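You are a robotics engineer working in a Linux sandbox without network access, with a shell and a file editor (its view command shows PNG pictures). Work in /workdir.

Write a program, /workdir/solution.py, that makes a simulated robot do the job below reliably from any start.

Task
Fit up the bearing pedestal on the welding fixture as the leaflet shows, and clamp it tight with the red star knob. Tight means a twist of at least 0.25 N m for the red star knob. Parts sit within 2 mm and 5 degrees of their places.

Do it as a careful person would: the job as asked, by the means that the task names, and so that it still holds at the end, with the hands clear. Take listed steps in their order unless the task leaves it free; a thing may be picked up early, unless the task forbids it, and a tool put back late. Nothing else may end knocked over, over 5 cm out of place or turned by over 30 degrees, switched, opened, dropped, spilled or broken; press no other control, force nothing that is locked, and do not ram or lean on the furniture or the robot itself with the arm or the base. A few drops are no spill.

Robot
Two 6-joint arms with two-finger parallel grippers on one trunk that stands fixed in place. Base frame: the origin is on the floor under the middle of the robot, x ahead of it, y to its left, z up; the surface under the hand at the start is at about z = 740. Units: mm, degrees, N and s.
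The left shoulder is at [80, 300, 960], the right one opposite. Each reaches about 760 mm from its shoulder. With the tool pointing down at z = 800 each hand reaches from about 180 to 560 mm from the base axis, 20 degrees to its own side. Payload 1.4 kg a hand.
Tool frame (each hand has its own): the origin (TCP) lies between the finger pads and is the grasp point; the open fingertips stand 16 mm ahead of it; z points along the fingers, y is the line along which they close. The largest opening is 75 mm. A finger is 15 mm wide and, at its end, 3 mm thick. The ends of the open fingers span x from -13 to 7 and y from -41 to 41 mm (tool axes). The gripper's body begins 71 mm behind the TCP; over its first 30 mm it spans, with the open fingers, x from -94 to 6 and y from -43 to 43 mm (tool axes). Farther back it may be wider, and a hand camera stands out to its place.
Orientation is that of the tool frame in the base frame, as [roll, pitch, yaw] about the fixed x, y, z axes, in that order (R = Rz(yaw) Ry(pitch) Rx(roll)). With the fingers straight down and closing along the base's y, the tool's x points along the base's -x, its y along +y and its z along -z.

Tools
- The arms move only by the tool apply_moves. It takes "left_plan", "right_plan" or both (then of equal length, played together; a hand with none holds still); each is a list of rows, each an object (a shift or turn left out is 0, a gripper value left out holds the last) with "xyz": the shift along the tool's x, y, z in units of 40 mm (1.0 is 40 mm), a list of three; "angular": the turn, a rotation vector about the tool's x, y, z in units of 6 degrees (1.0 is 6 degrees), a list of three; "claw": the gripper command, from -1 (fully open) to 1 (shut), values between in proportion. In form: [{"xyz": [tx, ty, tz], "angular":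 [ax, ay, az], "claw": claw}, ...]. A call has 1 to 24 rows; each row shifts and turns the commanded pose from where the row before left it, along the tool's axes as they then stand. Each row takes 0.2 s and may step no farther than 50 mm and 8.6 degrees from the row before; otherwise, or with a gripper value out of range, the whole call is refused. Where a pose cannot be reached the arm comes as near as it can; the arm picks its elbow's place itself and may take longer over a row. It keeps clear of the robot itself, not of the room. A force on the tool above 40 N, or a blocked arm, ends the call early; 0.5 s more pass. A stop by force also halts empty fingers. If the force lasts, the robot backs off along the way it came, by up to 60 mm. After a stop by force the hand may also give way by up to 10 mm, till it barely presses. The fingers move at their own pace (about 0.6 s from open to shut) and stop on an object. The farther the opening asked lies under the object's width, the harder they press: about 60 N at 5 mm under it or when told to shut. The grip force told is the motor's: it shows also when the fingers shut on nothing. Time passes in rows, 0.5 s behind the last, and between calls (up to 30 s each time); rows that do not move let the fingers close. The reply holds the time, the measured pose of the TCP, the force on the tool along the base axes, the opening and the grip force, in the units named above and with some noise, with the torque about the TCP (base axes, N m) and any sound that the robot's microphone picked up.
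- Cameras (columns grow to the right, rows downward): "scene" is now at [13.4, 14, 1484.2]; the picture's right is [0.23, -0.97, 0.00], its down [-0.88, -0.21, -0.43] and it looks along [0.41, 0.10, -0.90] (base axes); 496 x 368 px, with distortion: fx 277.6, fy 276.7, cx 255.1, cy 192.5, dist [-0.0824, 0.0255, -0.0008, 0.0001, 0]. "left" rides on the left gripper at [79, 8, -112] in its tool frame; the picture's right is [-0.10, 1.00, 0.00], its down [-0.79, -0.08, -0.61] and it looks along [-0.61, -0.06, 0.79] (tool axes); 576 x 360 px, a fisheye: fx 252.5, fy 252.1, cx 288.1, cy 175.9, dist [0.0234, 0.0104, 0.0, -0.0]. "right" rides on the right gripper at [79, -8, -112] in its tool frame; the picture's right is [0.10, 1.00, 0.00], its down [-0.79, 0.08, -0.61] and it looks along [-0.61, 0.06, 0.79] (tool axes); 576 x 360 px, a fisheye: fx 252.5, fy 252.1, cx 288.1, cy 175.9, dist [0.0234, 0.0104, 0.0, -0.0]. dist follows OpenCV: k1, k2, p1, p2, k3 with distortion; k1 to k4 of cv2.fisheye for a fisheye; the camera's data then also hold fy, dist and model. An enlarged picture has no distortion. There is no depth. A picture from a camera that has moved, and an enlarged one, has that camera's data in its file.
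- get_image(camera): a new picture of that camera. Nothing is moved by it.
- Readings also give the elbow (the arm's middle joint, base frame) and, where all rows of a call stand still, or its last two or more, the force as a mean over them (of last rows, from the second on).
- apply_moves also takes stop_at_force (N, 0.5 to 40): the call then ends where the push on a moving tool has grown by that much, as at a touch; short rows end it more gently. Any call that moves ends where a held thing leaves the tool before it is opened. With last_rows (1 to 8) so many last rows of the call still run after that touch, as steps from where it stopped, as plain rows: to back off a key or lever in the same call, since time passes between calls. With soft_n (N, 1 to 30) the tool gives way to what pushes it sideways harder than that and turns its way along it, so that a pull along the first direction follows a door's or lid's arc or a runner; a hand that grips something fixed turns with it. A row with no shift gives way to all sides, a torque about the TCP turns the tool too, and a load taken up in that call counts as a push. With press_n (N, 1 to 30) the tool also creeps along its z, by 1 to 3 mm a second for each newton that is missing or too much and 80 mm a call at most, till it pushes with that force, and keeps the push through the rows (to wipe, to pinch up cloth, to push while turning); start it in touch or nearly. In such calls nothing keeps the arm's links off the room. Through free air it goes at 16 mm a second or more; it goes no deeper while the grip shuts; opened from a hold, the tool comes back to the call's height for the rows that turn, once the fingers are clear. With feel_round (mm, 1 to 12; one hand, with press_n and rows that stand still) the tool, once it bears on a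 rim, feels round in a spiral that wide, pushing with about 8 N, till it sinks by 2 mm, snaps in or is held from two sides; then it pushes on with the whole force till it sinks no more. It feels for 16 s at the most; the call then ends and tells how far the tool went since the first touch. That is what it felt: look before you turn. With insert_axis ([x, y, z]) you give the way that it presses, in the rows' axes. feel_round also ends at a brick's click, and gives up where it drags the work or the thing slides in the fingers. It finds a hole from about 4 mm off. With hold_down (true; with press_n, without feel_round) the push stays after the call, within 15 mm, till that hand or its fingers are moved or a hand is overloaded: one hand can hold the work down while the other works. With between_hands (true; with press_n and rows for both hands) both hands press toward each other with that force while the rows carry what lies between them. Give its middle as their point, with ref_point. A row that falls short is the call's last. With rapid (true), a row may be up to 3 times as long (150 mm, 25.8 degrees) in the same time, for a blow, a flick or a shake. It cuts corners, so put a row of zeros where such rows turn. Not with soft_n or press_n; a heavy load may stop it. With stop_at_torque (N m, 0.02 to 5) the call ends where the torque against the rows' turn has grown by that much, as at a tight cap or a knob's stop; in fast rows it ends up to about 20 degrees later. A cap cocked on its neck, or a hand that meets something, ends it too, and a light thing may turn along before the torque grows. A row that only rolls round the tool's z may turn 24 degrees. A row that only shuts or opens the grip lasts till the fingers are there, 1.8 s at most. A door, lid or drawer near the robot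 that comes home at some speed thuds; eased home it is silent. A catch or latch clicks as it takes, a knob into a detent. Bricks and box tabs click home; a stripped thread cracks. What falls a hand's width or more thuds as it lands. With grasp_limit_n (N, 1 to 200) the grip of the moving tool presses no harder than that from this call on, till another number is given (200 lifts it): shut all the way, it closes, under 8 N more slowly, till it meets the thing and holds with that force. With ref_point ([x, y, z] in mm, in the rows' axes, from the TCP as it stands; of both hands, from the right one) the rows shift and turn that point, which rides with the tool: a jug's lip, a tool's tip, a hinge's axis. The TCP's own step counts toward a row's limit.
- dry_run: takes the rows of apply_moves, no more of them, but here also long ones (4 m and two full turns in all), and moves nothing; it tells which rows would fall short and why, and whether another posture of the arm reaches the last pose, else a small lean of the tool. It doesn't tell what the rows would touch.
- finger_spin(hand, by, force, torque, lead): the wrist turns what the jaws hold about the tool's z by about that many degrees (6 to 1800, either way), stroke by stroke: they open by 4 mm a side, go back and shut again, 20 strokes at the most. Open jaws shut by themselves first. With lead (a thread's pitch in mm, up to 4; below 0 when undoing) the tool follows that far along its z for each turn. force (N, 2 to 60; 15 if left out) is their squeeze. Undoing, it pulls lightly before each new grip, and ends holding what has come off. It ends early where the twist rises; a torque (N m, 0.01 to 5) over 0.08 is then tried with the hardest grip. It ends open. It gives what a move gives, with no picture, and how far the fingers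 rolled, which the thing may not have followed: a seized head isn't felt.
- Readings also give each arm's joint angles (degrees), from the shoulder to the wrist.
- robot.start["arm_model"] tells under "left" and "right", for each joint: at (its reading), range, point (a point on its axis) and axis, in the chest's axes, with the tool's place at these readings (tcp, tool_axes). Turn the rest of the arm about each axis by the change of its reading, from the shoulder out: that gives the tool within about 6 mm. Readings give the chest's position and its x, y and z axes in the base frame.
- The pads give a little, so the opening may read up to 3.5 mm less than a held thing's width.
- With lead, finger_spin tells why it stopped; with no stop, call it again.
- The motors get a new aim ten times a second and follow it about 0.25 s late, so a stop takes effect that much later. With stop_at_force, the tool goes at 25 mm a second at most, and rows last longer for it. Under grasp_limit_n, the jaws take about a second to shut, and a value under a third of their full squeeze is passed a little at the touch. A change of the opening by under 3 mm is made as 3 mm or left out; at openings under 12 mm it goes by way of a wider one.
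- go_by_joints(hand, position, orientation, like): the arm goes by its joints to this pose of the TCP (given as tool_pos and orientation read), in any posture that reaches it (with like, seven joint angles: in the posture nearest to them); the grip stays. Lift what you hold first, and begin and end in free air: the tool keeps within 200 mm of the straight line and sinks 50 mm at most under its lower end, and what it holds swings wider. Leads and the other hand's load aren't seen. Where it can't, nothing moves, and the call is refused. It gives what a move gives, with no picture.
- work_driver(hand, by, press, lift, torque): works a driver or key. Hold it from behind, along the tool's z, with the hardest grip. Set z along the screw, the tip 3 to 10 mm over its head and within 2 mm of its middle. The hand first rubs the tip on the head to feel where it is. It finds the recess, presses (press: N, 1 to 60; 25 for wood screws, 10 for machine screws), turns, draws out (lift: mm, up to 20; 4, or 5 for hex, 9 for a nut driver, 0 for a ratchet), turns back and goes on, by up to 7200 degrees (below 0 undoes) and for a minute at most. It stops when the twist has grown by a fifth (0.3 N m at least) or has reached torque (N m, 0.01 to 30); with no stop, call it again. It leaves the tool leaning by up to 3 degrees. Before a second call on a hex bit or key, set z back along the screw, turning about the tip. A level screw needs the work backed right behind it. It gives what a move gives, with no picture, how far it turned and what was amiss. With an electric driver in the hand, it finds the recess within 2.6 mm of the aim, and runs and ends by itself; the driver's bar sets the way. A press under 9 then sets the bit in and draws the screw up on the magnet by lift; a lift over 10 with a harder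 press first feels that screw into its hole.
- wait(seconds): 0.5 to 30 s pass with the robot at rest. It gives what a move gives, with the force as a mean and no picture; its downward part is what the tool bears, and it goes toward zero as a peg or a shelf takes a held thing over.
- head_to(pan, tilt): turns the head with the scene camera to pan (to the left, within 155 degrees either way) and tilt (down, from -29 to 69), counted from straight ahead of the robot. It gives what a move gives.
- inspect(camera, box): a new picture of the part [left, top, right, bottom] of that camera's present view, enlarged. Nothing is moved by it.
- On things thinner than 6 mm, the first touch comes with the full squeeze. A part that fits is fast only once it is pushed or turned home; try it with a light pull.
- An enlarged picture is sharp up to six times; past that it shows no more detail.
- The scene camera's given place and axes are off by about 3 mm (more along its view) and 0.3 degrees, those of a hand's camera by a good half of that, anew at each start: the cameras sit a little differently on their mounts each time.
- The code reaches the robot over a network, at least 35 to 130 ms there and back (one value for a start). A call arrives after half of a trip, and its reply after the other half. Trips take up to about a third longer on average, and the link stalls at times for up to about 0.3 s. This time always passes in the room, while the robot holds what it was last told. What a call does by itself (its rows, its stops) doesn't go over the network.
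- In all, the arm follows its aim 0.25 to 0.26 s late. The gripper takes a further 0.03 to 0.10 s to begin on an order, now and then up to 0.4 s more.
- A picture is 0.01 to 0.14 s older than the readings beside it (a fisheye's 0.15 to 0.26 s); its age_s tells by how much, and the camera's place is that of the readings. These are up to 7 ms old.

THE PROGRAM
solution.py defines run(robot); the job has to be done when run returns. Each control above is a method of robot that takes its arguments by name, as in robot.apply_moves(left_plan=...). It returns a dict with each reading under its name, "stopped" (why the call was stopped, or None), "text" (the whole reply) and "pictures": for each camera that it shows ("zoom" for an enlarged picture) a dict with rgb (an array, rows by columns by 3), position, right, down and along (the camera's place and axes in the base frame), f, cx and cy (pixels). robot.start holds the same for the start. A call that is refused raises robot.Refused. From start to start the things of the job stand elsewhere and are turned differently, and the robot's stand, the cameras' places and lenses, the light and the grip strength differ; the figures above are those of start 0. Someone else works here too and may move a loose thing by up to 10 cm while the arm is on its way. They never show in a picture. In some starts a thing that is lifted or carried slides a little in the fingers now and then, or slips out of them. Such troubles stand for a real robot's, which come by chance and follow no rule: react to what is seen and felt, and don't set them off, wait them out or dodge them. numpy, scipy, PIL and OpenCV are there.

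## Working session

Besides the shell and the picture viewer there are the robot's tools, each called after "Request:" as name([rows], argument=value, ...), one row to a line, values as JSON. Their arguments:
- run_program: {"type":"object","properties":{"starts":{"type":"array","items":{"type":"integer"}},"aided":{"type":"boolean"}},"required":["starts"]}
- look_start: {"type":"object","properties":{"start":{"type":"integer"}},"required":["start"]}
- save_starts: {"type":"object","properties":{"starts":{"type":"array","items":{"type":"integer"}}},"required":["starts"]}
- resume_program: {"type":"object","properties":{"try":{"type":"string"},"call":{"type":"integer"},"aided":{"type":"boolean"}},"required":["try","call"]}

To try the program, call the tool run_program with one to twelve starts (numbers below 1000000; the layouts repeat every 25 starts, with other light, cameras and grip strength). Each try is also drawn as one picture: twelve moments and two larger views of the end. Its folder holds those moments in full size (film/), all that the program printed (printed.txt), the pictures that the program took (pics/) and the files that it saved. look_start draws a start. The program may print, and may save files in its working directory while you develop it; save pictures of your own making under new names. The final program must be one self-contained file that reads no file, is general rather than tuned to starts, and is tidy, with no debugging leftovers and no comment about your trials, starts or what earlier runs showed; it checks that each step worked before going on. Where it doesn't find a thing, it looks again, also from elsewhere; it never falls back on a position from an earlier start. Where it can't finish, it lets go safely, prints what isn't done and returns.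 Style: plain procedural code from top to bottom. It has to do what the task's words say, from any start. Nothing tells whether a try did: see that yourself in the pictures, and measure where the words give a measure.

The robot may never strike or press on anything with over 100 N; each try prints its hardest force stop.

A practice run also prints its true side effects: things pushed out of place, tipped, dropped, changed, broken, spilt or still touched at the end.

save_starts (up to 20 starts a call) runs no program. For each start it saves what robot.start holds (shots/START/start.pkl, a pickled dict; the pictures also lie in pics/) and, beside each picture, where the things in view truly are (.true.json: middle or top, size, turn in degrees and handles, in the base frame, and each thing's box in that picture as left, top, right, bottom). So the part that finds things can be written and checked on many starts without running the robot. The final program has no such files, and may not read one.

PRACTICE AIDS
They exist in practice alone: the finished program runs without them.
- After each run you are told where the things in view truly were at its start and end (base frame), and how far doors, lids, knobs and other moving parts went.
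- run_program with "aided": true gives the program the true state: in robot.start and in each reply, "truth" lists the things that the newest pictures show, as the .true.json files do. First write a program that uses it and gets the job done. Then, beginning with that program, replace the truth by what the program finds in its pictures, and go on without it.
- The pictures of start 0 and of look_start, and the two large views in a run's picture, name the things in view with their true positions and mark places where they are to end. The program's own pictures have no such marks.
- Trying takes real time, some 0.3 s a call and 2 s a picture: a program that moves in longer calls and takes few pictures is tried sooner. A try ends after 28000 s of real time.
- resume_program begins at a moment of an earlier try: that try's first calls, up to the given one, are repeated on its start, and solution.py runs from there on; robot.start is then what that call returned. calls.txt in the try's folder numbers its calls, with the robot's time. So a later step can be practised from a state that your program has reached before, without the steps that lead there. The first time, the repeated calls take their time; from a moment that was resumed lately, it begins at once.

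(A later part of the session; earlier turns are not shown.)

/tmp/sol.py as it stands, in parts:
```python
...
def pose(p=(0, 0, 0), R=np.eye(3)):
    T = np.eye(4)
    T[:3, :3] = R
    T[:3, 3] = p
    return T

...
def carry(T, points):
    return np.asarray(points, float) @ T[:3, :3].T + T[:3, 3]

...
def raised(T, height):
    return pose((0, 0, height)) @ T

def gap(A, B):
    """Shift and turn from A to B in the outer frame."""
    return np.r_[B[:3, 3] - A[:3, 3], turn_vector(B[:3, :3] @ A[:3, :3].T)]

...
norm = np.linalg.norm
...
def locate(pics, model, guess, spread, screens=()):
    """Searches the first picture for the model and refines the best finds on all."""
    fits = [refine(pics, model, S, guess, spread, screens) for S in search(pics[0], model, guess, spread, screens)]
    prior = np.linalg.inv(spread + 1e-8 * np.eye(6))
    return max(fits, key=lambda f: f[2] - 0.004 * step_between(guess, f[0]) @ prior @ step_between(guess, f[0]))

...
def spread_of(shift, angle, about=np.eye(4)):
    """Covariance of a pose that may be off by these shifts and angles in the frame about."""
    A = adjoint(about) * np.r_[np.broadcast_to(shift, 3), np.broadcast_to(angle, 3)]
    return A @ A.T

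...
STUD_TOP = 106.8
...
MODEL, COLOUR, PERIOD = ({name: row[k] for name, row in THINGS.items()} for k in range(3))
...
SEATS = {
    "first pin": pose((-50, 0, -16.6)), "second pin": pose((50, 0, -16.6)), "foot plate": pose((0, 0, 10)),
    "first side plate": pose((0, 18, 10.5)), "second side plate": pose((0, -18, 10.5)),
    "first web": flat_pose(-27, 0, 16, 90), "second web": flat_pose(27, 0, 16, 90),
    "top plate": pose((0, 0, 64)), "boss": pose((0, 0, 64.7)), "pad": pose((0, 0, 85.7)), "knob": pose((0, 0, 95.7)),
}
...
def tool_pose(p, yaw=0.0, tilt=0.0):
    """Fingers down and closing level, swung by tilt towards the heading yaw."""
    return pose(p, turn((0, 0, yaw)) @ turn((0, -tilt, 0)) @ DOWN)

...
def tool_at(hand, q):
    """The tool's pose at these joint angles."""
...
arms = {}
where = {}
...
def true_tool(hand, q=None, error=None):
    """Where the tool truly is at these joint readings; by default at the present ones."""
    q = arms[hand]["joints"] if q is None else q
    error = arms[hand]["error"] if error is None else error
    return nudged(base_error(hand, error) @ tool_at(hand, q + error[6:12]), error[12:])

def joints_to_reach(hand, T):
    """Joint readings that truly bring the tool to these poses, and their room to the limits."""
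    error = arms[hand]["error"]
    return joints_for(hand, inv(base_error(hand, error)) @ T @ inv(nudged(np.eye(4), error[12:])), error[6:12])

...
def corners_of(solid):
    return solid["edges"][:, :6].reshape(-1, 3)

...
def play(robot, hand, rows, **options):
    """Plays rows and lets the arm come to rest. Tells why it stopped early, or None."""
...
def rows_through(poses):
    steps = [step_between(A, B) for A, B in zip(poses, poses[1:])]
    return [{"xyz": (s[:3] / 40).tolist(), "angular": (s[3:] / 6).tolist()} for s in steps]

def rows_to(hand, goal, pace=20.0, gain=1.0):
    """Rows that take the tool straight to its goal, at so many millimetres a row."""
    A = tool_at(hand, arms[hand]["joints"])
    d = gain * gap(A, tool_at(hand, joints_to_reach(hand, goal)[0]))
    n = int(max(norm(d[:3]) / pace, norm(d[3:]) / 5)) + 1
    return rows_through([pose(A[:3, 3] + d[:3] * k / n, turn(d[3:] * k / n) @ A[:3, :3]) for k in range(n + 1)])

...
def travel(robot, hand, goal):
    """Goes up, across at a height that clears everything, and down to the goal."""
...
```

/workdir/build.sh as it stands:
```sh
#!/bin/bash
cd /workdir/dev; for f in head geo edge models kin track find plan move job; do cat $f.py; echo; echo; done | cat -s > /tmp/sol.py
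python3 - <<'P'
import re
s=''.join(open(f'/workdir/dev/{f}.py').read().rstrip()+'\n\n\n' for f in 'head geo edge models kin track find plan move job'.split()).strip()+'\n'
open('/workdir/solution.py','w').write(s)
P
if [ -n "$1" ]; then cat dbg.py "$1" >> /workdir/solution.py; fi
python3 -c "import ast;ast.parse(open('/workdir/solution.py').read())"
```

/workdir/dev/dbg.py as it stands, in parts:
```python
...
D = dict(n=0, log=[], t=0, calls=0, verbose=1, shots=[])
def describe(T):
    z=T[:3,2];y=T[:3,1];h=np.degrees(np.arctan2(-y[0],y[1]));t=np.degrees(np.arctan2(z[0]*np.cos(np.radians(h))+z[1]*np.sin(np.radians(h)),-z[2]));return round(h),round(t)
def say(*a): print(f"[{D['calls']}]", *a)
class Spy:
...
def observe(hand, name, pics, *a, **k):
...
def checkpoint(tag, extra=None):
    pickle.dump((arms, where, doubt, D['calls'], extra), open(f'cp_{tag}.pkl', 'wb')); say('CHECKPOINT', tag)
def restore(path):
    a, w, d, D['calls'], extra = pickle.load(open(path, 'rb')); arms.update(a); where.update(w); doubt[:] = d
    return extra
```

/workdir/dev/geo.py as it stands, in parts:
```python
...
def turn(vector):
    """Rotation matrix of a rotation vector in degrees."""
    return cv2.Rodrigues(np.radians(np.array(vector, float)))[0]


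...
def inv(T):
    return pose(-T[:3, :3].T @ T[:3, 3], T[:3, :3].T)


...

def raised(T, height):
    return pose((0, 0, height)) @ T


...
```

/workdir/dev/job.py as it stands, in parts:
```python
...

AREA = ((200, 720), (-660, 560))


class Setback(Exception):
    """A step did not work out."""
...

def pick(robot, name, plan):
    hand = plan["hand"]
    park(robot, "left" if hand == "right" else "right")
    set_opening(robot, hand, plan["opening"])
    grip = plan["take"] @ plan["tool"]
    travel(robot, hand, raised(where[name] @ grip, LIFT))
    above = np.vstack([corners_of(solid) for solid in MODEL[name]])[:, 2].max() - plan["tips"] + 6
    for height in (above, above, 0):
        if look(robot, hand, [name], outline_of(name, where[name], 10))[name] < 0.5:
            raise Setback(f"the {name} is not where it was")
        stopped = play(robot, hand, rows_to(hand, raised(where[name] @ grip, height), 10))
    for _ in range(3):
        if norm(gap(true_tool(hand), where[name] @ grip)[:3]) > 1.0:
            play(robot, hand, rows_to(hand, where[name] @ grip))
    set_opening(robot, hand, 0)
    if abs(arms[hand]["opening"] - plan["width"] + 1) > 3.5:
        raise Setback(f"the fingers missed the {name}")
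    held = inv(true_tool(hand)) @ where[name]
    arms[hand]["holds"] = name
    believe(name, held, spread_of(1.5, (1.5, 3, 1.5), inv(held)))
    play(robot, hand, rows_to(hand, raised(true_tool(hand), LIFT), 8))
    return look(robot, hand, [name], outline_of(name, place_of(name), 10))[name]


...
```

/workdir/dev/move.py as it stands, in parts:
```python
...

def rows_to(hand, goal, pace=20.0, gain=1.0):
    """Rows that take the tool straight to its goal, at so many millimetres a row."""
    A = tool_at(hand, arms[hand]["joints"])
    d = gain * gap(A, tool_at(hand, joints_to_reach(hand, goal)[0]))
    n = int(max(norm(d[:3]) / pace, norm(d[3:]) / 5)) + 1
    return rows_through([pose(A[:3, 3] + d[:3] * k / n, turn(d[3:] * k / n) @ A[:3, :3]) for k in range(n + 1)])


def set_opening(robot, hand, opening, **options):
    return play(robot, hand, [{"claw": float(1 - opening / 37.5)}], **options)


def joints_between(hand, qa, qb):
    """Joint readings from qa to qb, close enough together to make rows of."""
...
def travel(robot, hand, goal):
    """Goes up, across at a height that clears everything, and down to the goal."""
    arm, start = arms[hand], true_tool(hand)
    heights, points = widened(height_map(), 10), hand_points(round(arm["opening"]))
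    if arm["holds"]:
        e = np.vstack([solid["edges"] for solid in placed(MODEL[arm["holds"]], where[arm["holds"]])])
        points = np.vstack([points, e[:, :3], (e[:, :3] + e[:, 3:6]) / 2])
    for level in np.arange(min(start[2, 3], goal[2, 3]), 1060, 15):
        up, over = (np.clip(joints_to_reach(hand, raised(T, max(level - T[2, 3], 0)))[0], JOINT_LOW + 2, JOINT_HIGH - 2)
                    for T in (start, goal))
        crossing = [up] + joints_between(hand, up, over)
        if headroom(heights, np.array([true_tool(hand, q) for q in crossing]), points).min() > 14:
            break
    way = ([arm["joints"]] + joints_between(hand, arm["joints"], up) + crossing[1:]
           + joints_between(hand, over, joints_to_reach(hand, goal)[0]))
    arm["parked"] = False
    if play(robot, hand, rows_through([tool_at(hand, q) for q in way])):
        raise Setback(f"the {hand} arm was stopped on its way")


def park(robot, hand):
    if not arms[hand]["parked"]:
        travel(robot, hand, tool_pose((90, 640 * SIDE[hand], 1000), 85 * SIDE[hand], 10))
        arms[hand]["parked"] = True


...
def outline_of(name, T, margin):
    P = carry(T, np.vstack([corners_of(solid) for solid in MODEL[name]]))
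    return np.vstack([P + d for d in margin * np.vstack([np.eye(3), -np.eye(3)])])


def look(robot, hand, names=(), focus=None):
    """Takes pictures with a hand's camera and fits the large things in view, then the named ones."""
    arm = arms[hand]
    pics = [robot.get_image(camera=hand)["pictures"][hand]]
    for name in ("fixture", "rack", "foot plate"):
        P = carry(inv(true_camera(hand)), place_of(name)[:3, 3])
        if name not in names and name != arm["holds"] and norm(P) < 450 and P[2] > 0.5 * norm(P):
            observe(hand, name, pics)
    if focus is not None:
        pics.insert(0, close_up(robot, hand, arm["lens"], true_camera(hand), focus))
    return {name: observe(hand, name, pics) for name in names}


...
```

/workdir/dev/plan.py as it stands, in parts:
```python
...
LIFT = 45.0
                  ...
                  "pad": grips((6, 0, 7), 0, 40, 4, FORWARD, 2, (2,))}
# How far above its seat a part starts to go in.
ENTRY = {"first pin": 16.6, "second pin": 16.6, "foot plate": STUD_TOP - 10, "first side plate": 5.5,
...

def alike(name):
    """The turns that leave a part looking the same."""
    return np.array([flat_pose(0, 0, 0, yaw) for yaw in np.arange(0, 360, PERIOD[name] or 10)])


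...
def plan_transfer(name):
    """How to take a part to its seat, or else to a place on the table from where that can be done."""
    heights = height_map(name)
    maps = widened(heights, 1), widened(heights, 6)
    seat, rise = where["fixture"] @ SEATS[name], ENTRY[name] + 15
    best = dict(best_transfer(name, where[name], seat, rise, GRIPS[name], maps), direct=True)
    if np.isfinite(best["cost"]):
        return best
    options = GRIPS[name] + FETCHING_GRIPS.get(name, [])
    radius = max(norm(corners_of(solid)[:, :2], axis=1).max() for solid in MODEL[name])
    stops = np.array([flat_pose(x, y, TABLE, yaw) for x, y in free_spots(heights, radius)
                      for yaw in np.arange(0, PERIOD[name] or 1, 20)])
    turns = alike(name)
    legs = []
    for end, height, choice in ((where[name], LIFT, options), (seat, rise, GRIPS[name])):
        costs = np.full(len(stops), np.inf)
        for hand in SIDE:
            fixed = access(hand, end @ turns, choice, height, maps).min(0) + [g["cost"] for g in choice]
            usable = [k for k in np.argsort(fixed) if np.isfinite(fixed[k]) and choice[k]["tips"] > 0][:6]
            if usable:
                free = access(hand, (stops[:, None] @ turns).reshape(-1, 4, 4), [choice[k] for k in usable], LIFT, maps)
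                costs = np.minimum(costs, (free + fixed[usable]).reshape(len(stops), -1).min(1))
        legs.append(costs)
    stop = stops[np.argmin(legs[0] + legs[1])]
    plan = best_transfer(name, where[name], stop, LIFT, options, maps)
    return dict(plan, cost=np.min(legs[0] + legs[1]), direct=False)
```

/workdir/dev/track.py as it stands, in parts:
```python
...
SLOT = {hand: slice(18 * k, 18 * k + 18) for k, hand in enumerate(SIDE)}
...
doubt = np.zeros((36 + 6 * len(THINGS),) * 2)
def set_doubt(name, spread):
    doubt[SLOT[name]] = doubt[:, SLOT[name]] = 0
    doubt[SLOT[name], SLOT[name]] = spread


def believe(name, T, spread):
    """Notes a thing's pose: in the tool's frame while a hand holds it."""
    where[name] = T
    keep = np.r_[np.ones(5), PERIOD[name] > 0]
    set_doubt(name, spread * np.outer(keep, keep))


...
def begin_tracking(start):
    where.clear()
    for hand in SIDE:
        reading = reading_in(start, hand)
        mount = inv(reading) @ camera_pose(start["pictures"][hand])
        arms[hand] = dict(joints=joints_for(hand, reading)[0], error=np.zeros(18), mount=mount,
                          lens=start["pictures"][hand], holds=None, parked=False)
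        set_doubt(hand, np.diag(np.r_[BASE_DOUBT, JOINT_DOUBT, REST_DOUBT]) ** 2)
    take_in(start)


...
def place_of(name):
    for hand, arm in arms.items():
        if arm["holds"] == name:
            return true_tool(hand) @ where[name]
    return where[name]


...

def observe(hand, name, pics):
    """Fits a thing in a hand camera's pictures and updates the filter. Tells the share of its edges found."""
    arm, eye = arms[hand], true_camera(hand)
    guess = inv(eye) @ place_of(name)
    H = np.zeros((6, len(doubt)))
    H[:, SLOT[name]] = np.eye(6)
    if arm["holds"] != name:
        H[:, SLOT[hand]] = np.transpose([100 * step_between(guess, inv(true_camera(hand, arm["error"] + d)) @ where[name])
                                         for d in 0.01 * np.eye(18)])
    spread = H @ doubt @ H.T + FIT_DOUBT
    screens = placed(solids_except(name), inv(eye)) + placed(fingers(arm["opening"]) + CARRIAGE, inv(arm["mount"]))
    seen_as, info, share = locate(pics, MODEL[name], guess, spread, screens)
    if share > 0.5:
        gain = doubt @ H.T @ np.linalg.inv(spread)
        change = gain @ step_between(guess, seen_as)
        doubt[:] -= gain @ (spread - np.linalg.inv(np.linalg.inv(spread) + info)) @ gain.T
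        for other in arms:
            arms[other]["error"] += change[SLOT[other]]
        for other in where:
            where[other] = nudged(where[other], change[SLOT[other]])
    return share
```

Request:
resume_program(try="011_start0", call=32)

```text
start 0: the program ran to its end; ended at 152 s after 64 calls; force stops 0; side effects: none; picture: runs/015_start0/film.png
truly, at the start (base frame, mm): locating pin middle [285.0, 225.0, 762.0], turned -144.0 degrees; locating pin middle [634.0, -228.0, 762.0], turned 142.0 degrees; foot plate middle [440.0, 299.0, 763.0], turned -116.0 degrees; top plate middle [526.0, 257.0, 763.0], turned -116.0 degrees; side plate middle [489.0, -224.0, 774.0], turned -86.0 degrees; cross web middle [397.0, -230.0, 769.0], turned -86.0 degrees; side plate middle [535.0, -221.0, 774.0], turned -86.0 degrees; cross web middle [443.0, -227.0, 769.0], turned -86.0 degrees; turned boss middle [304.0, 439.0, 751.0], turned -27.0 degrees; copper clamp pad middle [323.0, 367.0, 745.0], turned 9.0 degrees; red star knob middle [323.0, -31.0, 753.0], turned -131.0 degrees; plate rest middle [483.0, 278.0, 750.0], turned -116.0 degrees; plate holder middle [466.0, -225.0, 749.0], turned -86.0 degrees; pin holder middle [315.0, -205.0, 751.0], turned -90.0 degrees; new tip middle [380.0, 490.0, 767.0], turned -90.0 degrees; tip holder middle [380.0, 490.0, 747.0], turned -90.0 degrees
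truly, at the end (base frame, mm): locating pin middle [285.0, 225.0, 762.0], turned -144.0 degrees; locating pin middle [634.0, -228.0, 762.0], turned 142.0 degrees; foot plate middle [440.0, 299.0, 763.0], turned -116.0 degrees; top plate middle [526.0, 257.0, 763.0], turned -116.0 degrees; side plate middle [489.0, -224.0, 774.0], turned -86.0 degrees; cross web middle [397.0, -230.0, 769.0], turned -86.0 degrees; side plate middle [535.0, -221.0, 774.0], turned -86.0 degrees; cross web middle [443.0, -227.0, 769.0], turned -86.0 degrees; turned boss middle [304.0, 439.0, 751.0], turned -27.0 degrees; copper clamp pad middle [323.0, 367.0, 745.0], turned 9.0 degrees; red star knob middle [323.0, -31.0, 753.0], turned -131.0 degrees; plate holder middle [466.0, -225.0, 749.0], turned -86.0 degrees; pin holder middle [315.0, -205.0, 751.0], turned -90.0 degrees; gas nozzle middle [380.0, 640.0, 856.0], turned -90.0 degrees; pedestal leaflet middle [730.0, 118.0, 873.0], turned -80.0 degrees; plate rest middle [483.0, 278.0, 750.0], turned -116.0 degrees
[46] soft out and back sd [0.11 0.13 0.12] sd of diff [0.15 0.16 0.17] lag2 [0.14 0.2  0.18] lag6 [0.09 0.16 0.14] q sd [0.02 0.05 0.1  0.09 0.01 0.04]
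t: 94.2
left_tool_pos: [87.2, 641.8, 1001.8]
left_orientation: [-179.7, 10.6, -94.0]
left_ft_force: [-0.8, 1.0, -0.4]
left_mean force: [0.17, 0.74, 0.06]
left_torque: [-0.07, 0.01, 0.09]
left_opening: 60.1
left_gripper_force: 0.0
left_joint angles: [-85.7, 15.8, 0.0, 80.6, 73.0, 89.8, 0.4]
left_elbo
[51] {} [-2.07 -1.18  0.56] [-1.27 -0.19  0.6 ] [ 0.61  0.75 -0.26] [0.2  0.36 0.53] [2.13 1.04 1.8 ]
[56] {} [ 0.15 -0.5   1.1 ] [ 0.89 -0.51 -0.15] [-0.24  0.61  0.11] [0.06 0.2  0.12] [0.06 0.3  0.12]
[61] {} [-2.23 -2.93 -4.7 ] [-1.03 -1.73 -1.78] [0.45 0.25 0.85] [0.45 0.25 0.95] [2.33 2.43 3.27]
[66] {} [0.27 1.24 1.02] [-0.6   1.18  0.1 ] [ 0.03 -0.75 -0.85] [-1.67 -2.12 -2.23] [-0.77 -1.23 -0.85]
[71] {} [3.27 1.85 2.91] [-0.34  0.91  0.87] [-0.1  -1.   -0.09] [ 0.81 -0.   -0.28] [-0.71  1.24 -0.3 ]
[76] {'soft_n': 30} [-3.23 -1.94 -3.04] [-0.3  -0.13 -1.06] [0.06 0.35 0.45] [ 0.38 -0.06  0.24] [0.56 0.66 0.73]
[81] {'soft_n': 30} [-0.53 -0.69 -0.92] [ 0.57 -1.04 -0.22] [-0.15  0.07 -0.4 ] [-0.25  0.18 -0.3 ] [0.46 0.06 0.44]
[86] {'soft_n': 30} [-0.72  0.87  4.18] [0.05 0.52 0.9 ] [ 0.23 -0.2  -0.53] [ 2.07  1.38 -0.81] [ 0.67  0.3  -2.3 ]
[91] {'soft_n': 30} [-0.48 -1.16 -2.16] [-0.37 -0.01  0.35] [-0.87 -1.62  0.64] [-0.61 -0.65 -0.08] [1.   0.84 2.  ]
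[96] {'soft_n': 30} [1.5  1.46 2.11] [-0.88 -0.59 -1.32] [-0.68  0.22 -0.4 ] [ 0.12 -0.31 -0.07] [1.33 0.48 1.08]
```

```bash
cd /workdir; python3 - <<'E'
import pickle,numpy as np
np.set_printoptions(precision=2,suppress=True,linewidth=220)
E
cat > /tmp/exp.py <<'E'
SLACK=np.array([0.8,0.8,0.8,2.0,2.0,2.0])
def approach(robot,hand,goal,scale=1.0,n=3,**mode):
    q=joints_to_reach(hand,goal)[0]
    up=joints_to_reach(hand,raised(goal,8))[0]-q
    signs=[np.array([1,*np.sign(up[1:4]),a,b]) for a in(1,-1) for b in (1,-1)]
    out=min((up+s*SLACK*scale for s in signs),key=lambda d:norm(gap(tool_at(hand,q),tool_at(hand,q+d))[:2]))
    way=[arms[hand]['joints'],q+out,q+out]+[q+out*k for k in np.linspace(1,0,n+1)[1:]]
    play(robot,hand,rows_through([tool_at(hand,x) for x in way]),**mode)
    return gap(tool_at(hand,q),tool_at(hand,q+out))
def run(robot):
    robot=Spy(robot); D['verbose']=0
    restore('/workdir/runs/011_start0/cp_cal.pkl')
    h='right'; a=arms[h]; F=where['fixture']
    T=tool_pose(carry(F,(60,-30,160)),40,25)
    travel(robot,h,T)
    # hysteresis
    q0=a['joints'].copy(); res=[]
    for s in (1,-1,1,-1):
        play(robot,h,rows_through([tool_at(h,q0+s*k*SLACK*np.array([1,1,-1,1,1,1])*1.5) for k in (0,.5,1,1,.7,.3,0)]),soft_n=30); say(s,a['joints']-q0)
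    rng=np.random.default_rng(0)
    for mode in (dict(soft_n=30),dict(soft_n=30,scale=0.5),dict(soft_n=30,n=6),{}):
        for k in range(3):
            G=pose(rng.normal(size=3)*6)@T
            o=[]
            for j in range(4):
                d=approach(robot,h,G,**mode); o.append(gap(true_tool(h),G)[:3])
            e=gap(true_tool(h),G)[3:]
            m={k:v for k,v in mode.items() if k=='soft_n'}
            play(robot,h,rows_to(h,raised(true_tool(h),-4),2),**m); o.append('|');o.append(gap(true_tool(h),raised(G,-4))[:3])
            play(robot,h,rows_to(h,raised(true_tool(h),-20),4),**m); o.append(gap(true_tool(h),raised(G,-24))[:3])
            say(mode,*o,e)
    say(d)
E
./build.sh /tmp/exp.py
```

```text
(no output)
```

Request:
resume_program(try="011_start0", call=32)

```text
start 0: the program ran to its end; ended at 232 s after 78 calls; force stops 0; side effects: none; picture: runs/016_start0/film.png
truly, at the start (base frame, mm): locating pin middle [285.0, 225.0, 762.0], turned -144.0 degrees; locating pin middle [634.0, -228.0, 762.0], turned 142.0 degrees; foot plate middle [440.0, 299.0, 763.0], turned -116.0 degrees; top plate middle [526.0, 257.0, 763.0], turned -116.0 degrees; side plate middle [489.0, -224.0, 774.0], turned -86.0 degrees; cross web middle [397.0, -230.0, 769.0], turned -86.0 degrees; side plate middle [535.0, -221.0, 774.0], turned -86.0 degrees; cross web middle [443.0, -227.0, 769.0], turned -86.0 degrees; turned boss middle [304.0, 439.0, 751.0], turned -27.0 degrees; copper clamp pad middle [323.0, 367.0, 745.0], turned 9.0 degrees; red star knob middle [323.0, -31.0, 753.0], turned -131.0 degrees; plate rest middle [483.0, 278.0, 750.0], turned -116.0 degrees; plate holder middle [466.0, -225.0, 749.0],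 turned -86.0 degrees; pin holder middle [315.0, -205.0, 751.0], turned -90.0 degrees; new tip middle [380.0, 490.0, 767.0], turned -90.0 degrees; tip holder middle [380.0, 490.0, 747.0], turned -90.0 degrees
truly, at the end (base frame, mm): locating pin middle [285.0, 225.0, 762.0], turned -144.0 degrees; locating pin middle [634.0, -228.0, 762.0], turned 142.0 degrees; foot plate middle [440.0, 299.0, 763.0], turned -116.0 degrees; top plate middle [526.0, 257.0, 763.0], turned -116.0 degrees; side plate middle [489.0, -224.0, 774.0], turned -86.0 degrees; cross web middle [397.0, -230.0, 769.0], turned -86.0 degrees; side plate middle [535.0, -221.0, 774.0], turned -86.0 degrees; cross web middle [443.0, -227.0, 769.0], turned -86.0 degrees; turned boss middle [304.0, 439.0, 751.0], turned -27.0 degrees; copper clamp pad middle [323.0, 367.0, 745.0], turned 9.0 degrees; red star knob middle [323.0, -31.0, 753.0], turned -131.0 degrees; plate holder middle [466.0, -225.0, 749.0], turned -86.0 degrees; pin holder middle [315.0, -205.0, 751.0], turned -90.0 degrees; gas nozzle middle [380.0, 640.0, 856.0], turned -90.0 degrees; pedestal leaflet middle [730.0, 118.0, 873.0], turned -80.0 degrees; plate rest middle [483.0, 278.0, 750.0], turned -116.0 degrees
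[35] 1 [ 0.17  0.77 -0.43  0.47  0.43  0.07]
[36] -1 [-0.02  0.31 -0.28 -0.54 -0.46 -0.85]
[37] 1 [ 0.11  0.9  -0.56  0.45  0.41  0.01]
[38] -1 [-0.02  0.01  0.12 -1.13 -0.51 -0.94]
[44] {'soft_n': 30} [2.06 3.21 4.85] [0.29 0.18 0.43] [-0.08 -0.   -0.11] [-0.22 -0.55 -1.57] | [-0.22 -0.31 -1.99] [-0.3  -0.83 -3.57] [ 0.1  -0.07 -0.27]
[50] {'soft_n': 30} [-0.5   0.7  -1.89] [0.75 0.29 3.22] [-0.01 -0.29 -0.49] [0.7  0.39 0.26] | [ 0.2   0.13 -1.19] [-0.83 -0.5  -1.84] [0.11 0.06 0.07]
[56] {'soft_n': 30} [1.12 1.06 0.99] [-0.4  -0.44 -1.04] [ 0.64 -0.14  0.46] [-0.49  0.28  0.16] | [-1.19 -0.59 -1.48] [-0.3  -0.23 -0.98] [ 0.03 -0.01  0.13]
[62] {'soft_n': 30, 'scale': 0.5} [-0.18  0.39  1.49] [ 0.52 -0.25  0.67] [ 0.23 -0.33  0.23] [-0.29  0.26  0.43] | [0.22 0.5  0.83] [-0.18 -0.14 -2.26] [ 0.11  0.05 -0.23]
[68] {'soft_n': 30, 'scale': 0.5} [-0.56  0.53  0.23] [-0.21  0.06  0.55] [-0.51  0.04 -0.81] [-0.32  0.03 -0.6 ] | [-0.11 -0.34 -0.62] [-0.06 -0.16  0.33] [0.17 0.05 0.01]
[74] {'soft_n': 30, 'scale': 0.5} [ 0.67  0.18 -0.24] [-0.13 -0.09 -0.07] [0.05 0.32 1.13] [ 0.16  0.3  -0.36] | [-0.45 -0.16 -1.19] [-0.37  0.   -1.31] [-0.04 -0.06 -0.02]
[80] {'soft_n': 30, 'n': 6} [-0.04  0.12  0.2 ] [-0.12  0.75  2.3 ] [ 0.21 -0.28 -2.17] [-0.05  0.11 -0.28] | [-0.15 -0.05  0.12] [-0.08  0.11  0.52] [ 0.15 -0.19 -0.07]
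[86] {'soft_n': 30, 'n': 6} [-0.03  0.36  4.04] [ 0.08  0.33 -0.32] [-0.61  0.07 -0.16] [0.3  0.24 0.29] | [-0.2  -0.12 -0.43] [-0.48 -0.77 -5.12] [ 0.11 -0.03  0.03]
[92] {'soft_n': 30, 'n': 6} [-0.16  0.35  0.26] [-0.34 -0.72 -0.17] [0.88 1.06 1.5 ] [-0.11 -0.54 -0.09] | [-0.71 -1.   -1.73] [-0.33 -0.54 -1.54] [ 0.02  0.37 -0.09]
[98] {} [0.23 0.87 0.31] [ 0.04 -0.73  1.09] [ 0.65 -0.12 -0.15] [-0.87  0.99 -1.13] | [-0.77  1.04 -0.04] [-1.19 -0.51 -1.6 ] [ 0.03 -0.01  0.13]
[104] {} [0.24 0.66 1.41] [-1.    0.37  0.12] [ 1.33  0.06 -0.18] [-0.06  0.67  1.01] | [-1.17 -0.39 -0.53] [-0.89  0.17 -0.74] [0.2  0.21 0.15]
[110] {} [0.9  0.49 4.76] [ 0.64 -0.01  0.39] [-1.14 -1.4  -1.79] [-0.08  0.28  0.32] | [1.03 0.6  1.14] [ 0.73  0.46 -1.83] [ 0.3  -0.05 -0.09]
[110] [-3.89 -3.84  4.4  -3.28  0.12  1.94]
```

```bash
cd /workdir/dev
python3 - <<'E'
import re
s=open('move.py').read()
a=s.index('def rows_to'); b=s.index('def set_opening')
s=s[:a]+'''def aim_of(hand):
    """The joint readings that the arm would show if nothing held it back."""
    return arms[hand]["joints"] if arms[hand]["aim"] is None else arms[hand]["aim"]


def steer(robot, hand, way, touching=False, **options):
    """Takes the arm's aim through these joint readings."""
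    stopped = play(robot, hand, rows_through([tool_at(hand, q) for q in [aim_of(hand), *way]]), **options)
    arms[hand].update(aim=way[-1] if touching and not stopped else None, parked=False)
    return stopped


def line_to(hand, goal, pace):
    """Joint readings along a straight line to the goal, so many millimetres apart."""
    A = true_tool(hand, aim_of(hand))
    d = gap(A, goal)
    n = int(max(norm(d[:3]) / pace, norm(d[3:]) / 5)) + 1
    return list(joints_to_reach(hand, np.array([shifted(A, d * k / n) for k in range(1, n + 1)]))[0])


def glide(robot, hand, goal, pace=10.0):
    if steer(robot, hand, line_to(hand, goal, pace)):
        raise Setback(f"the {hand} hand met something")


'''+s[b:]
s=s.replace('''    way = ([arm["joints"]] + joints_between(hand, arm["joints"], up) + crossing[1:]
           + joints_between(hand, over, joints_to_reach(hand, goal)[0]))
    arm["parked"] = False
    if play(robot, hand, rows_through([tool_at(hand, q) for q in way])):
''','''    way = joints_between(hand, arm["joints"], up) + crossing[1:] + joints_between(hand, over, joints_to_reach(hand, goal)[0])
    if steer(robot, hand, way):
''')
open('move.py','w').write(s)
s=open('geo.py').read()
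s=s.replace('''def raised(''','''def shifted(T, step):
    """T shifted and turned about its origin along the outer axes."""
    return pose(T[:3, 3] + step[:3], turn(step[3:]) @ T[:3, :3])


def raised(''')
open('geo.py','w').write(s)
s=open('track.py').read()
s=s.replace('holds=None, parked=False)','holds=None, parked=False, aim=None)')
s=s.replace('''def observe(hand, name, pics):
    """Fits a thing in a hand camera's pictures and updates the filter. Tells the share of its edges found."""''','''def observe(hand, name, pics, upset=None):
    """Fits a thing in a hand camera's pictures and updates the filter. Tells the share of its edges found.

    upset is the covariance of a move that the thing may have made since it was last seen."""''')
s=s.replace('''    if share > 0.5:
''','''    if upset is not None:
        again = locate(pics, MODEL[name], guess, spread + upset, screens)
        if again[2] > max(share + 0.02, 0.5):
            seen_as, info, share = again
            spread += upset
            doubt[SLOT[name], SLOT[name]] += upset
    if share > 0.5:
''')
open('track.py','w').write(s)
s=open('dbg.py').read()
s=s.replace("arms.update(a);","arms.update({k:{'aim':None,**v} for k,v in a.items()});")
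open('dbg.py','w').write(s)
s=open('move.py').read()
s=s.replace('''    return {name: observe(hand, name, pics) for name in names}
''','''    shares = {}
    for name in names:
        upset = None
        if name == arm["holds"]:
            doubt[SLOT[name], SLOT[name]] += roundly(name, spread_of(0.2, (0.3, 0.7, 0.3), inv(where[name])))
            upset = roundly(name, spread_of((2.5, 0.5, 2.5), (2, 7, 2), inv(where[name])))
        elif name in unsure:
            upset = roundly(name, spread_of(2.0, 4.0))
        shares[name] = observe(hand, name, pics, upset)
    return shares
''').replace("def look(robot, hand, names=(), focus=None):","def look(robot, hand, names=(), focus=None, unsure=()):")
open('move.py','w').write(s)
s=open('track.py').read()
s=s.replace('''def believe(name, T, spread):
    """Notes a thing's pose: in the tool's frame while a hand holds it."""
    where[name] = T
    keep = np.r_[np.ones(5), PERIOD[name] > 0]
    set_doubt(name, spread * np.outer(keep, keep))
''','''def roundly(name, spread):
    """The covariance without the turn that does not show on a round thing."""
    keep = np.r_[np.ones(5), PERIOD[name] > 0]
    return spread * np.outer(keep, keep)


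def believe(name, T, spread):
    """Notes a thing's pose: in the tool's frame while a hand holds it."""
    where[name] = T
    set_doubt(name, roundly(name, spread))
''')
open('track.py','w').write(s)
s=open('job.py').read()
s=s[:s.index('def pick')]+'''def height_over(T, target):
    return T[2, 3] - target[2, 3]


def line_up(robot, hand, point, goal, tolerance):
    """Brings a frame that rides with the tool to its goal, going by the readings."""
    for _ in range(5):
        glide(robot, hand, goal @ inv(point), 6)
        miss = gap(true_tool(hand) @ point, goal)
        if norm(miss[:2]) < tolerance and abs(miss[2]) < 1.5 and norm(miss[3:]) < 1.0:
            break


def pressing(hand, point, force):
    """How far the soft joints must be aimed beyond their readings to press straight down on a point."""
    q = arms[hand]["joints"]
    heights = np.array([(tool_at(hand, q + d) @ point)[2, 3] for d in 0.01 * np.vstack([np.zeros(6), np.eye(6)])])
    levers = np.degrees(heights[1:] - heights[0]) / 0.01 / 1000
    return -np.degrees(force * levers / STIFFNESS)


def stirring(radius, twist, phase):
    """Steps round a spiral that widens and closes in again."""
    t = np.arange(1, 21) / 20
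    r, a = np.sin(np.pi * t), 6 * np.pi * t * (-1) ** phase + 2.4 * phase
    return np.column_stack([radius * r * np.cos(a), radius * r * np.sin(a), 0 * t, 0 * t, 0 * t, twist * r * np.sin(4 * np.pi * t)])


def work_down(robot, hand, point, target, bottom, twist=0.0, patience=6):
    """Lowers a frame that rides with the tool to a height over its target, stirring it lightly where it catches."""
    lean, stuck = np.zeros(6), 0
    height = height_over(true_tool(hand) @ point, target)
    while stuck <= patience:
        level = max(height - (3.0 if stuck else 6.0), bottom - 1.5)
        centre = shifted(raised(target, level), lean)
        way = line_to(hand, centre @ inv(point), 2.5)
        if stuck:
            loop = [shifted(centre, step) @ inv(point) for step in stirring(1.8 + 0.6 * stuck, twist, stuck)]
            way += list(joints_to_reach(hand, np.array(loop))[0] + pressing(hand, point, 0.3 * stuck))
        if steer(robot, hand, way, touching=True):
            return False
        miss = gap(true_tool(hand) @ point, target)
        stuck = 0 if -miss[2] < height - 2.0 else stuck + 1
        height = -miss[2]
        say('    down', round(height, 1), 'stuck', stuck, 'miss', miss[[0, 1, 3, 4, 5]], 'lean', lean[:2], 'F', arms[hand]['force'])
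        if height < bottom + 0.8:
            return True
        lean = (lean + 0.6 * miss * (1, 1, 0, 1, 1, 1)).clip(-3, 3)
    return False


def pick(robot, name, plan):
    hand, grip = plan["hand"], plan["take"] @ plan["tool"]
    arm, play_room = arms[hand], (plan["opening"] - plan["width"]) / 2
    park(robot, "left" if hand == "right" else "right")
    set_opening(robot, hand, plan["opening"])
    travel(robot, hand, raised(where[name] @ grip, LIFT))
    above = np.vstack([corners_of(solid) for solid in MODEL[name]])[:, 2].max() - plan["tips"] + 4
    for height in (above + 3, above):
        if look(robot, hand, [name], outline_of(name, where[name], 10), [name])[name] < 0.5:
            raise Setback(f"the {name} is not where it was")
        if height == above:
            line_up(robot, hand, np.eye(4), raised(where[name] @ grip, height), 0.4 * play_room)
        else:
            glide(robot, hand, raised(where[name] @ grip, height))
    if play_room < 5 and not work_down(robot, hand, np.eye(4), where[name] @ grip, 0):
        raise Setback(f"the fingers did not get round the {name}")
    line_up(robot, hand, np.eye(4), where[name] @ grip, 1.2)
    set_opening(robot, hand, 0)
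    say('gripped', name, arm['opening'], gap(true_tool(hand), where[name] @ grip))
    if abs(arm["opening"] - plan["width"] + 1) > 3.5:
        raise Setback(f"the fingers missed the {name}")
    held = inv(true_tool(hand)) @ where[name]
    arm["holds"] = name
    believe(name, held, spread_of(1.5, (1.5, 3, 1.5), inv(held)))
    glide(robot, hand, raised(true_tool(hand), LIFT), 6)
    if look(robot, hand, [name], outline_of(name, place_of(name), 10))[name] < 0.5:
        raise Setback(f"the {name} is not in the hand")


def seat_of(name, height):
    """A part's seat, as the parts that take it up at that height really stand."""
    seat = where["fixture"] @ SEATS[name]
    hosts = [host for host, below in HOSTS.get(name, {}).items() if height <= below]
    seen = [gap(seat, min((where[host] @ T @ inv(SEATS[host]) @ SEATS[name] for T in alike(host)),
                          key=lambda T: norm(gap(seat, T)))) for host in hosts]
    return shifted(seat, np.mean(seen, 0) * (1, 1, 0, 0, 0, 1)) if seen else seat


def let_go(robot, hand, opening):
    arm, name = arms[hand], arms[hand]["holds"]
    steer(robot, hand, [arm["joints"]])
    T = place_of(name)
    set_opening(robot, hand, opening)
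    arm["holds"] = None
    believe(name, T, spread_of(0.7, 1.0))


def put(robot, name, plan):
    hand = plan["hand"]
    spin = inv(where["fixture"] @ SEATS[name]) @ plan["target"] @ inv(plan["take"])
    rims = RIMS[name]
    travel(robot, hand, raised(seat_of(name, rims[0]) @ spin, rims[0] + 15) @ inv(where[name]))
    for rim, bottom in zip(rims, [r + 4 for r in rims[1:]] + [0]):
        for attempt in range(4):
            for k in range(2 if rim == rims[0] and not attempt else 1):
                focus = np.vstack([outline_of(name, T, 8) for T in (place_of(name), raised(seat_of(name, rim), rim - 5))])
                shares = look(robot, hand, ["fixture", *HOSTS.get(name, {}), name], focus)
                if shares[name] < 0.5:
                    raise Setback(f"the {name} is not in the hand")
                target = seat_of(name, rim) @ spin
                say('  over', name, rim, gap(place_of(name), raised(target, rim)))
                if height_over(place_of(name), target) > rim - 1:
                    line_up(robot, hand, where[name], raised(target, rim + 3), 0.7)
            if work_down(robot, hand, where[name], target, bottom, 1.5 * (PERIOD[name] == 180)):
                break
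            glide(robot, hand, raised(true_tool(hand), 4))
        else:
            raise Setback(f"the {name} would not go in")
    let_go(robot, hand, plan["opening"])
    glide(robot, hand, raised(true_tool(hand), LIFT), 5)
    share = look(robot, hand, ["fixture", name], outline_of(name, where[name], 10), [name])[name]
    say('PLACED', name, round(share, 2), gap(where["fixture"] @ SEATS[name] @ spin, where[name]))
'''
s=s.replace('''AREA = ((200, 720), (-660, 560))
''','''AREA = ((200, 720), (-660, 560))
STIFFNESS = np.array([300, 300, 300, 10, 10, 10])
''')
open('job.py','w').write(s)
s=open('plan.py').read()
a=s.index('# How far above its seat'); b=s.index('def alike')
s=s[:a]+'''# The heights over its seat at which a part meets a rim that it has to get past.
RIMS = {"first pin": [16.6], "second pin": [16.6], "foot plate": [STUD_TOP - 10, 17.4], "first side plate": [5.5],
        "second side plate": [5.5], "first web": [48, 23.8], "second web": [48, 23.8], "top plate": [STUD_TOP - 64, 5.5],
        "boss": [STUD_TOP - 64.7, 5.3], "pad": [STUD_TOP - 85.7], "knob": [STUD_TOP - 95.7]}
# The parts that guide another one, from a height over its seat downward.
SIDE_PLATES = {"first side plate": 48, "second side plate": 48}
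HOSTS = {"first side plate": {"foot plate": 6}, "second side plate": {"foot plate": 6}, "first web": SIDE_PLATES,
         "second web": SIDE_PLATES, "top plate": SIDE_PLATES, "boss": {"top plate": 6}}


'''+s[b:]
s=s.replace('ENTRY[name] + 15','RIMS[name][0] + 15')
open('plan.py','w').write(s)
E
cd ..; cat > /tmp/exp.py <<'E'
def run(robot):
    robot=Spy(robot); D['verbose']=1
    restore('/workdir/runs/011_start0/cp_cal.pkl')
    for name in list(SEATS)[:-1]:
        plan=plan_transfer(name); say('PLAN',name,plan['hand'],describe(plan['tool']),plan['cost'],plan['opening'],plan['direct'])
        pick(robot,name,plan); put(robot,name,plan)
        checkpoint(name.replace(' ','_'))
E
./build.sh /tmp/exp.py
```

```text
(no output)
```

Request:
resume_program(try="011_start0", call=32)

```text
start 0: the program crashed; ended at 527 s after 206 calls; force stops 0; side effects: wf foot is still touched; picture: runs/017_start0/film.png
truly, at the start (base frame, mm): locating pin middle [285.0, 225.0, 762.0], turned -144.0 degrees; locating pin middle [634.0, -228.0, 762.0], turned 142.0 degrees; foot plate middle [440.0, 299.0, 763.0], turned -116.0 degrees; top plate middle [526.0, 257.0, 763.0], turned -116.0 degrees; side plate middle [489.0, -224.0, 774.0], turned -86.0 degrees; cross web middle [397.0, -230.0, 769.0], turned -86.0 degrees; side plate middle [535.0, -221.0, 774.0], turned -86.0 degrees; cross web middle [443.0, -227.0, 769.0], turned -86.0 degrees; turned boss middle [304.0, 439.0, 751.0], turned -27.0 degrees; copper clamp pad middle [323.0, 367.0, 745.0], turned 9.0 degrees; red star knob middle [323.0, -31.0, 753.0], turned -131.0 degrees; plate rest middle [483.0, 278.0, 750.0], turned -116.0 degrees; plate holder middle [466.0, -225.0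, 749.0], turned -86.0 degrees; pin holder middle [315.0, -205.0, 751.0], turned -90.0 degrees; new tip middle [380.0, 490.0, 767.0], turned -90.0 degrees; tip holder middle [380.0, 490.0, 747.0], turned -90.0 degrees
truly, at the end (base frame, mm): locating pin middle [470.0, 90.0, 781.0], turned 92.0 degrees; foot plate middle [469.0, 42.0, 816.0], turned 90.0 degrees; side plate middle [489.0, -224.0, 774.0], turned -86.0 degrees; cross web middle [397.0, -230.0, 769.0], turned -86.0 degrees; side plate middle [535.0, -221.0, 774.0], turned -86.0 degrees; cross web middle [443.0, -227.0, 769.0], turned -86.0 degrees; turned boss middle [304.0, 439.0, 751.0], turned -27.0 degrees; red star knob middle [323.0, -31.0, 753.0], turned -131.0 degrees; rusty flat bar middle [65.0, -692.0, 826.0], turned -88.0 degrees; rusty flat bar middle [137.0, -689.0, 826.0], turned -88.0 degrees; rusty flat bar middle [-7.0, -691.0, 826.0], turned -86.0 degrees; rusty flat bar middle [207.0, -691.0, 826.0], turned -93.0 degrees; plate rest middle [483.0, 278.0, 750.0], turned -116.0 degrees; pedestal leaflet middle [730.0, 118.0, 873.0], turned -80.0 degrees; plate holder middle [466.0, -225.0, 749.0], turned -86.0 degrees; pin holder middle [315.0, -205.0, 751.0], turned -90.0 degrees
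6  6.43]
[219]   see left fixture 0.91 [-1.35  0.62 -0.07  0.05 -0.1   0.14]
[219]   see left foot plate 0.86 [ 0.09  0.    0.18  0.   -0.06  0.03]
[219]   over foot plate 96.8 [ 0.68  0.01 67.21 -0.37 -0.62  0.  ]
[220]     down 24.6 stuck 0 miss [ 1.3   0.89 -0.16 -0.31  0.14] lean [0. 0.] F [ 4.1  -2.3   1.83]
[221]     down 23.7 stuck 1 miss [0.31 0.45 0.15 0.18 0.04] lean [0.78 0.53] F [ 5.19 -3.38  7.19]
[222]     down 23.6 stuck 2 miss [ 0.08 -0.    0.05  0.28 -0.08] lean [0.97 0.8 ] F [ 4.67 -3.58  7.15]
[223]     down 23.6 stuck 3 miss [ 0.13 -0.15  0.05  0.09  0.05] lean [1.01 0.8 ] F [-6.51  4.22  2.83]
[224]     down 23.3 stuck 4 miss [ 0.89 -0.    0.06 -0.3  -0.08] lean [1.09 0.71] F [-5.51  3.38  4.86]
[225]     down 23.5 stuck 5 miss [ 0.   -0.72  0.26  0.19 -0.07] lean [1.62 0.71] F [ 3.16 -2.36  8.34]
[226]     down 23.5 stuck 6 miss [-0.   -1.04 -0.14  0.2  -0.17] lean [1.63 0.28] F [-7.91  4.7   3.91]
[227]     down 23.5 stuck 7 miss [ 0.46 -1.79 -0.53 -0.68 -0.21] lean [ 1.63 -0.35] F [-4.36  2.33  5.23]
[230]   see left fixture 0.92 [-0.76  0.72  0.54  0.07 -0.07  0.11]
[230]   see left foot plate 0.87 [ 0.06  0.01  0.11 -0.05 -0.05  0.  ]
[230]   over foot plate 96.8 [ 0.84 -0.73 71.88 -0.45 -0.59 -0.12]
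[231]     down 23.7 stuck 1 miss [ 1.1   0.3  -0.15 -0.09 -0.02] lean [0. 0.] F [ 5.3  -3.24  3.43]
[232]     down 23.7 stuck 2 miss [ 0.79  0.7   0.16 -0.09  0.07] lean [0.66 0.18] F [ 1.2  -0.74  2.19]
[233]     down 23.5 stuck 3 miss [ 0.66 -0.18 -0.04 -0.09 -0.04] lean [1.13 0.6 ] F [-1.78  0.74  1.99]
[234]     down 23.5 stuck 4 miss [-0.1  -0.09  0.17  0.11 -0.18] lean [1.53 0.5 ] F [-6.58  3.69  1.03]
[235]     down 23.7 stuck 5 miss [ 0.03 -0.58 -0.03 -0.08 -0.05] lean [1.47 0.44] F [-6.31  3.73  0.94]
[236]     down 23.5 stuck 6 miss [-0.76 -1.25 -0.12  0.31  0.08] lean [1.48 0.09] F [-7.97  4.84  0.51]
[237]     down 23.6 stuck 7 miss [ 0.83  0.11  0.08 -0.27  0.18] lean [ 1.03 -0.66] F [ 6.57 -3.92  5.03]
Traceback (most recent call last):
  File "solution.py", line 1243, in run
    pick(robot,name,plan); put(robot,name,plan)
                           ~~~^^^^^^^^^^^^^^^^^
  File "solution.py", line 1194, in put
    raise Setback(f"the {name} would not go in")
<run_path>.Setback: the foot plate would not go in
```

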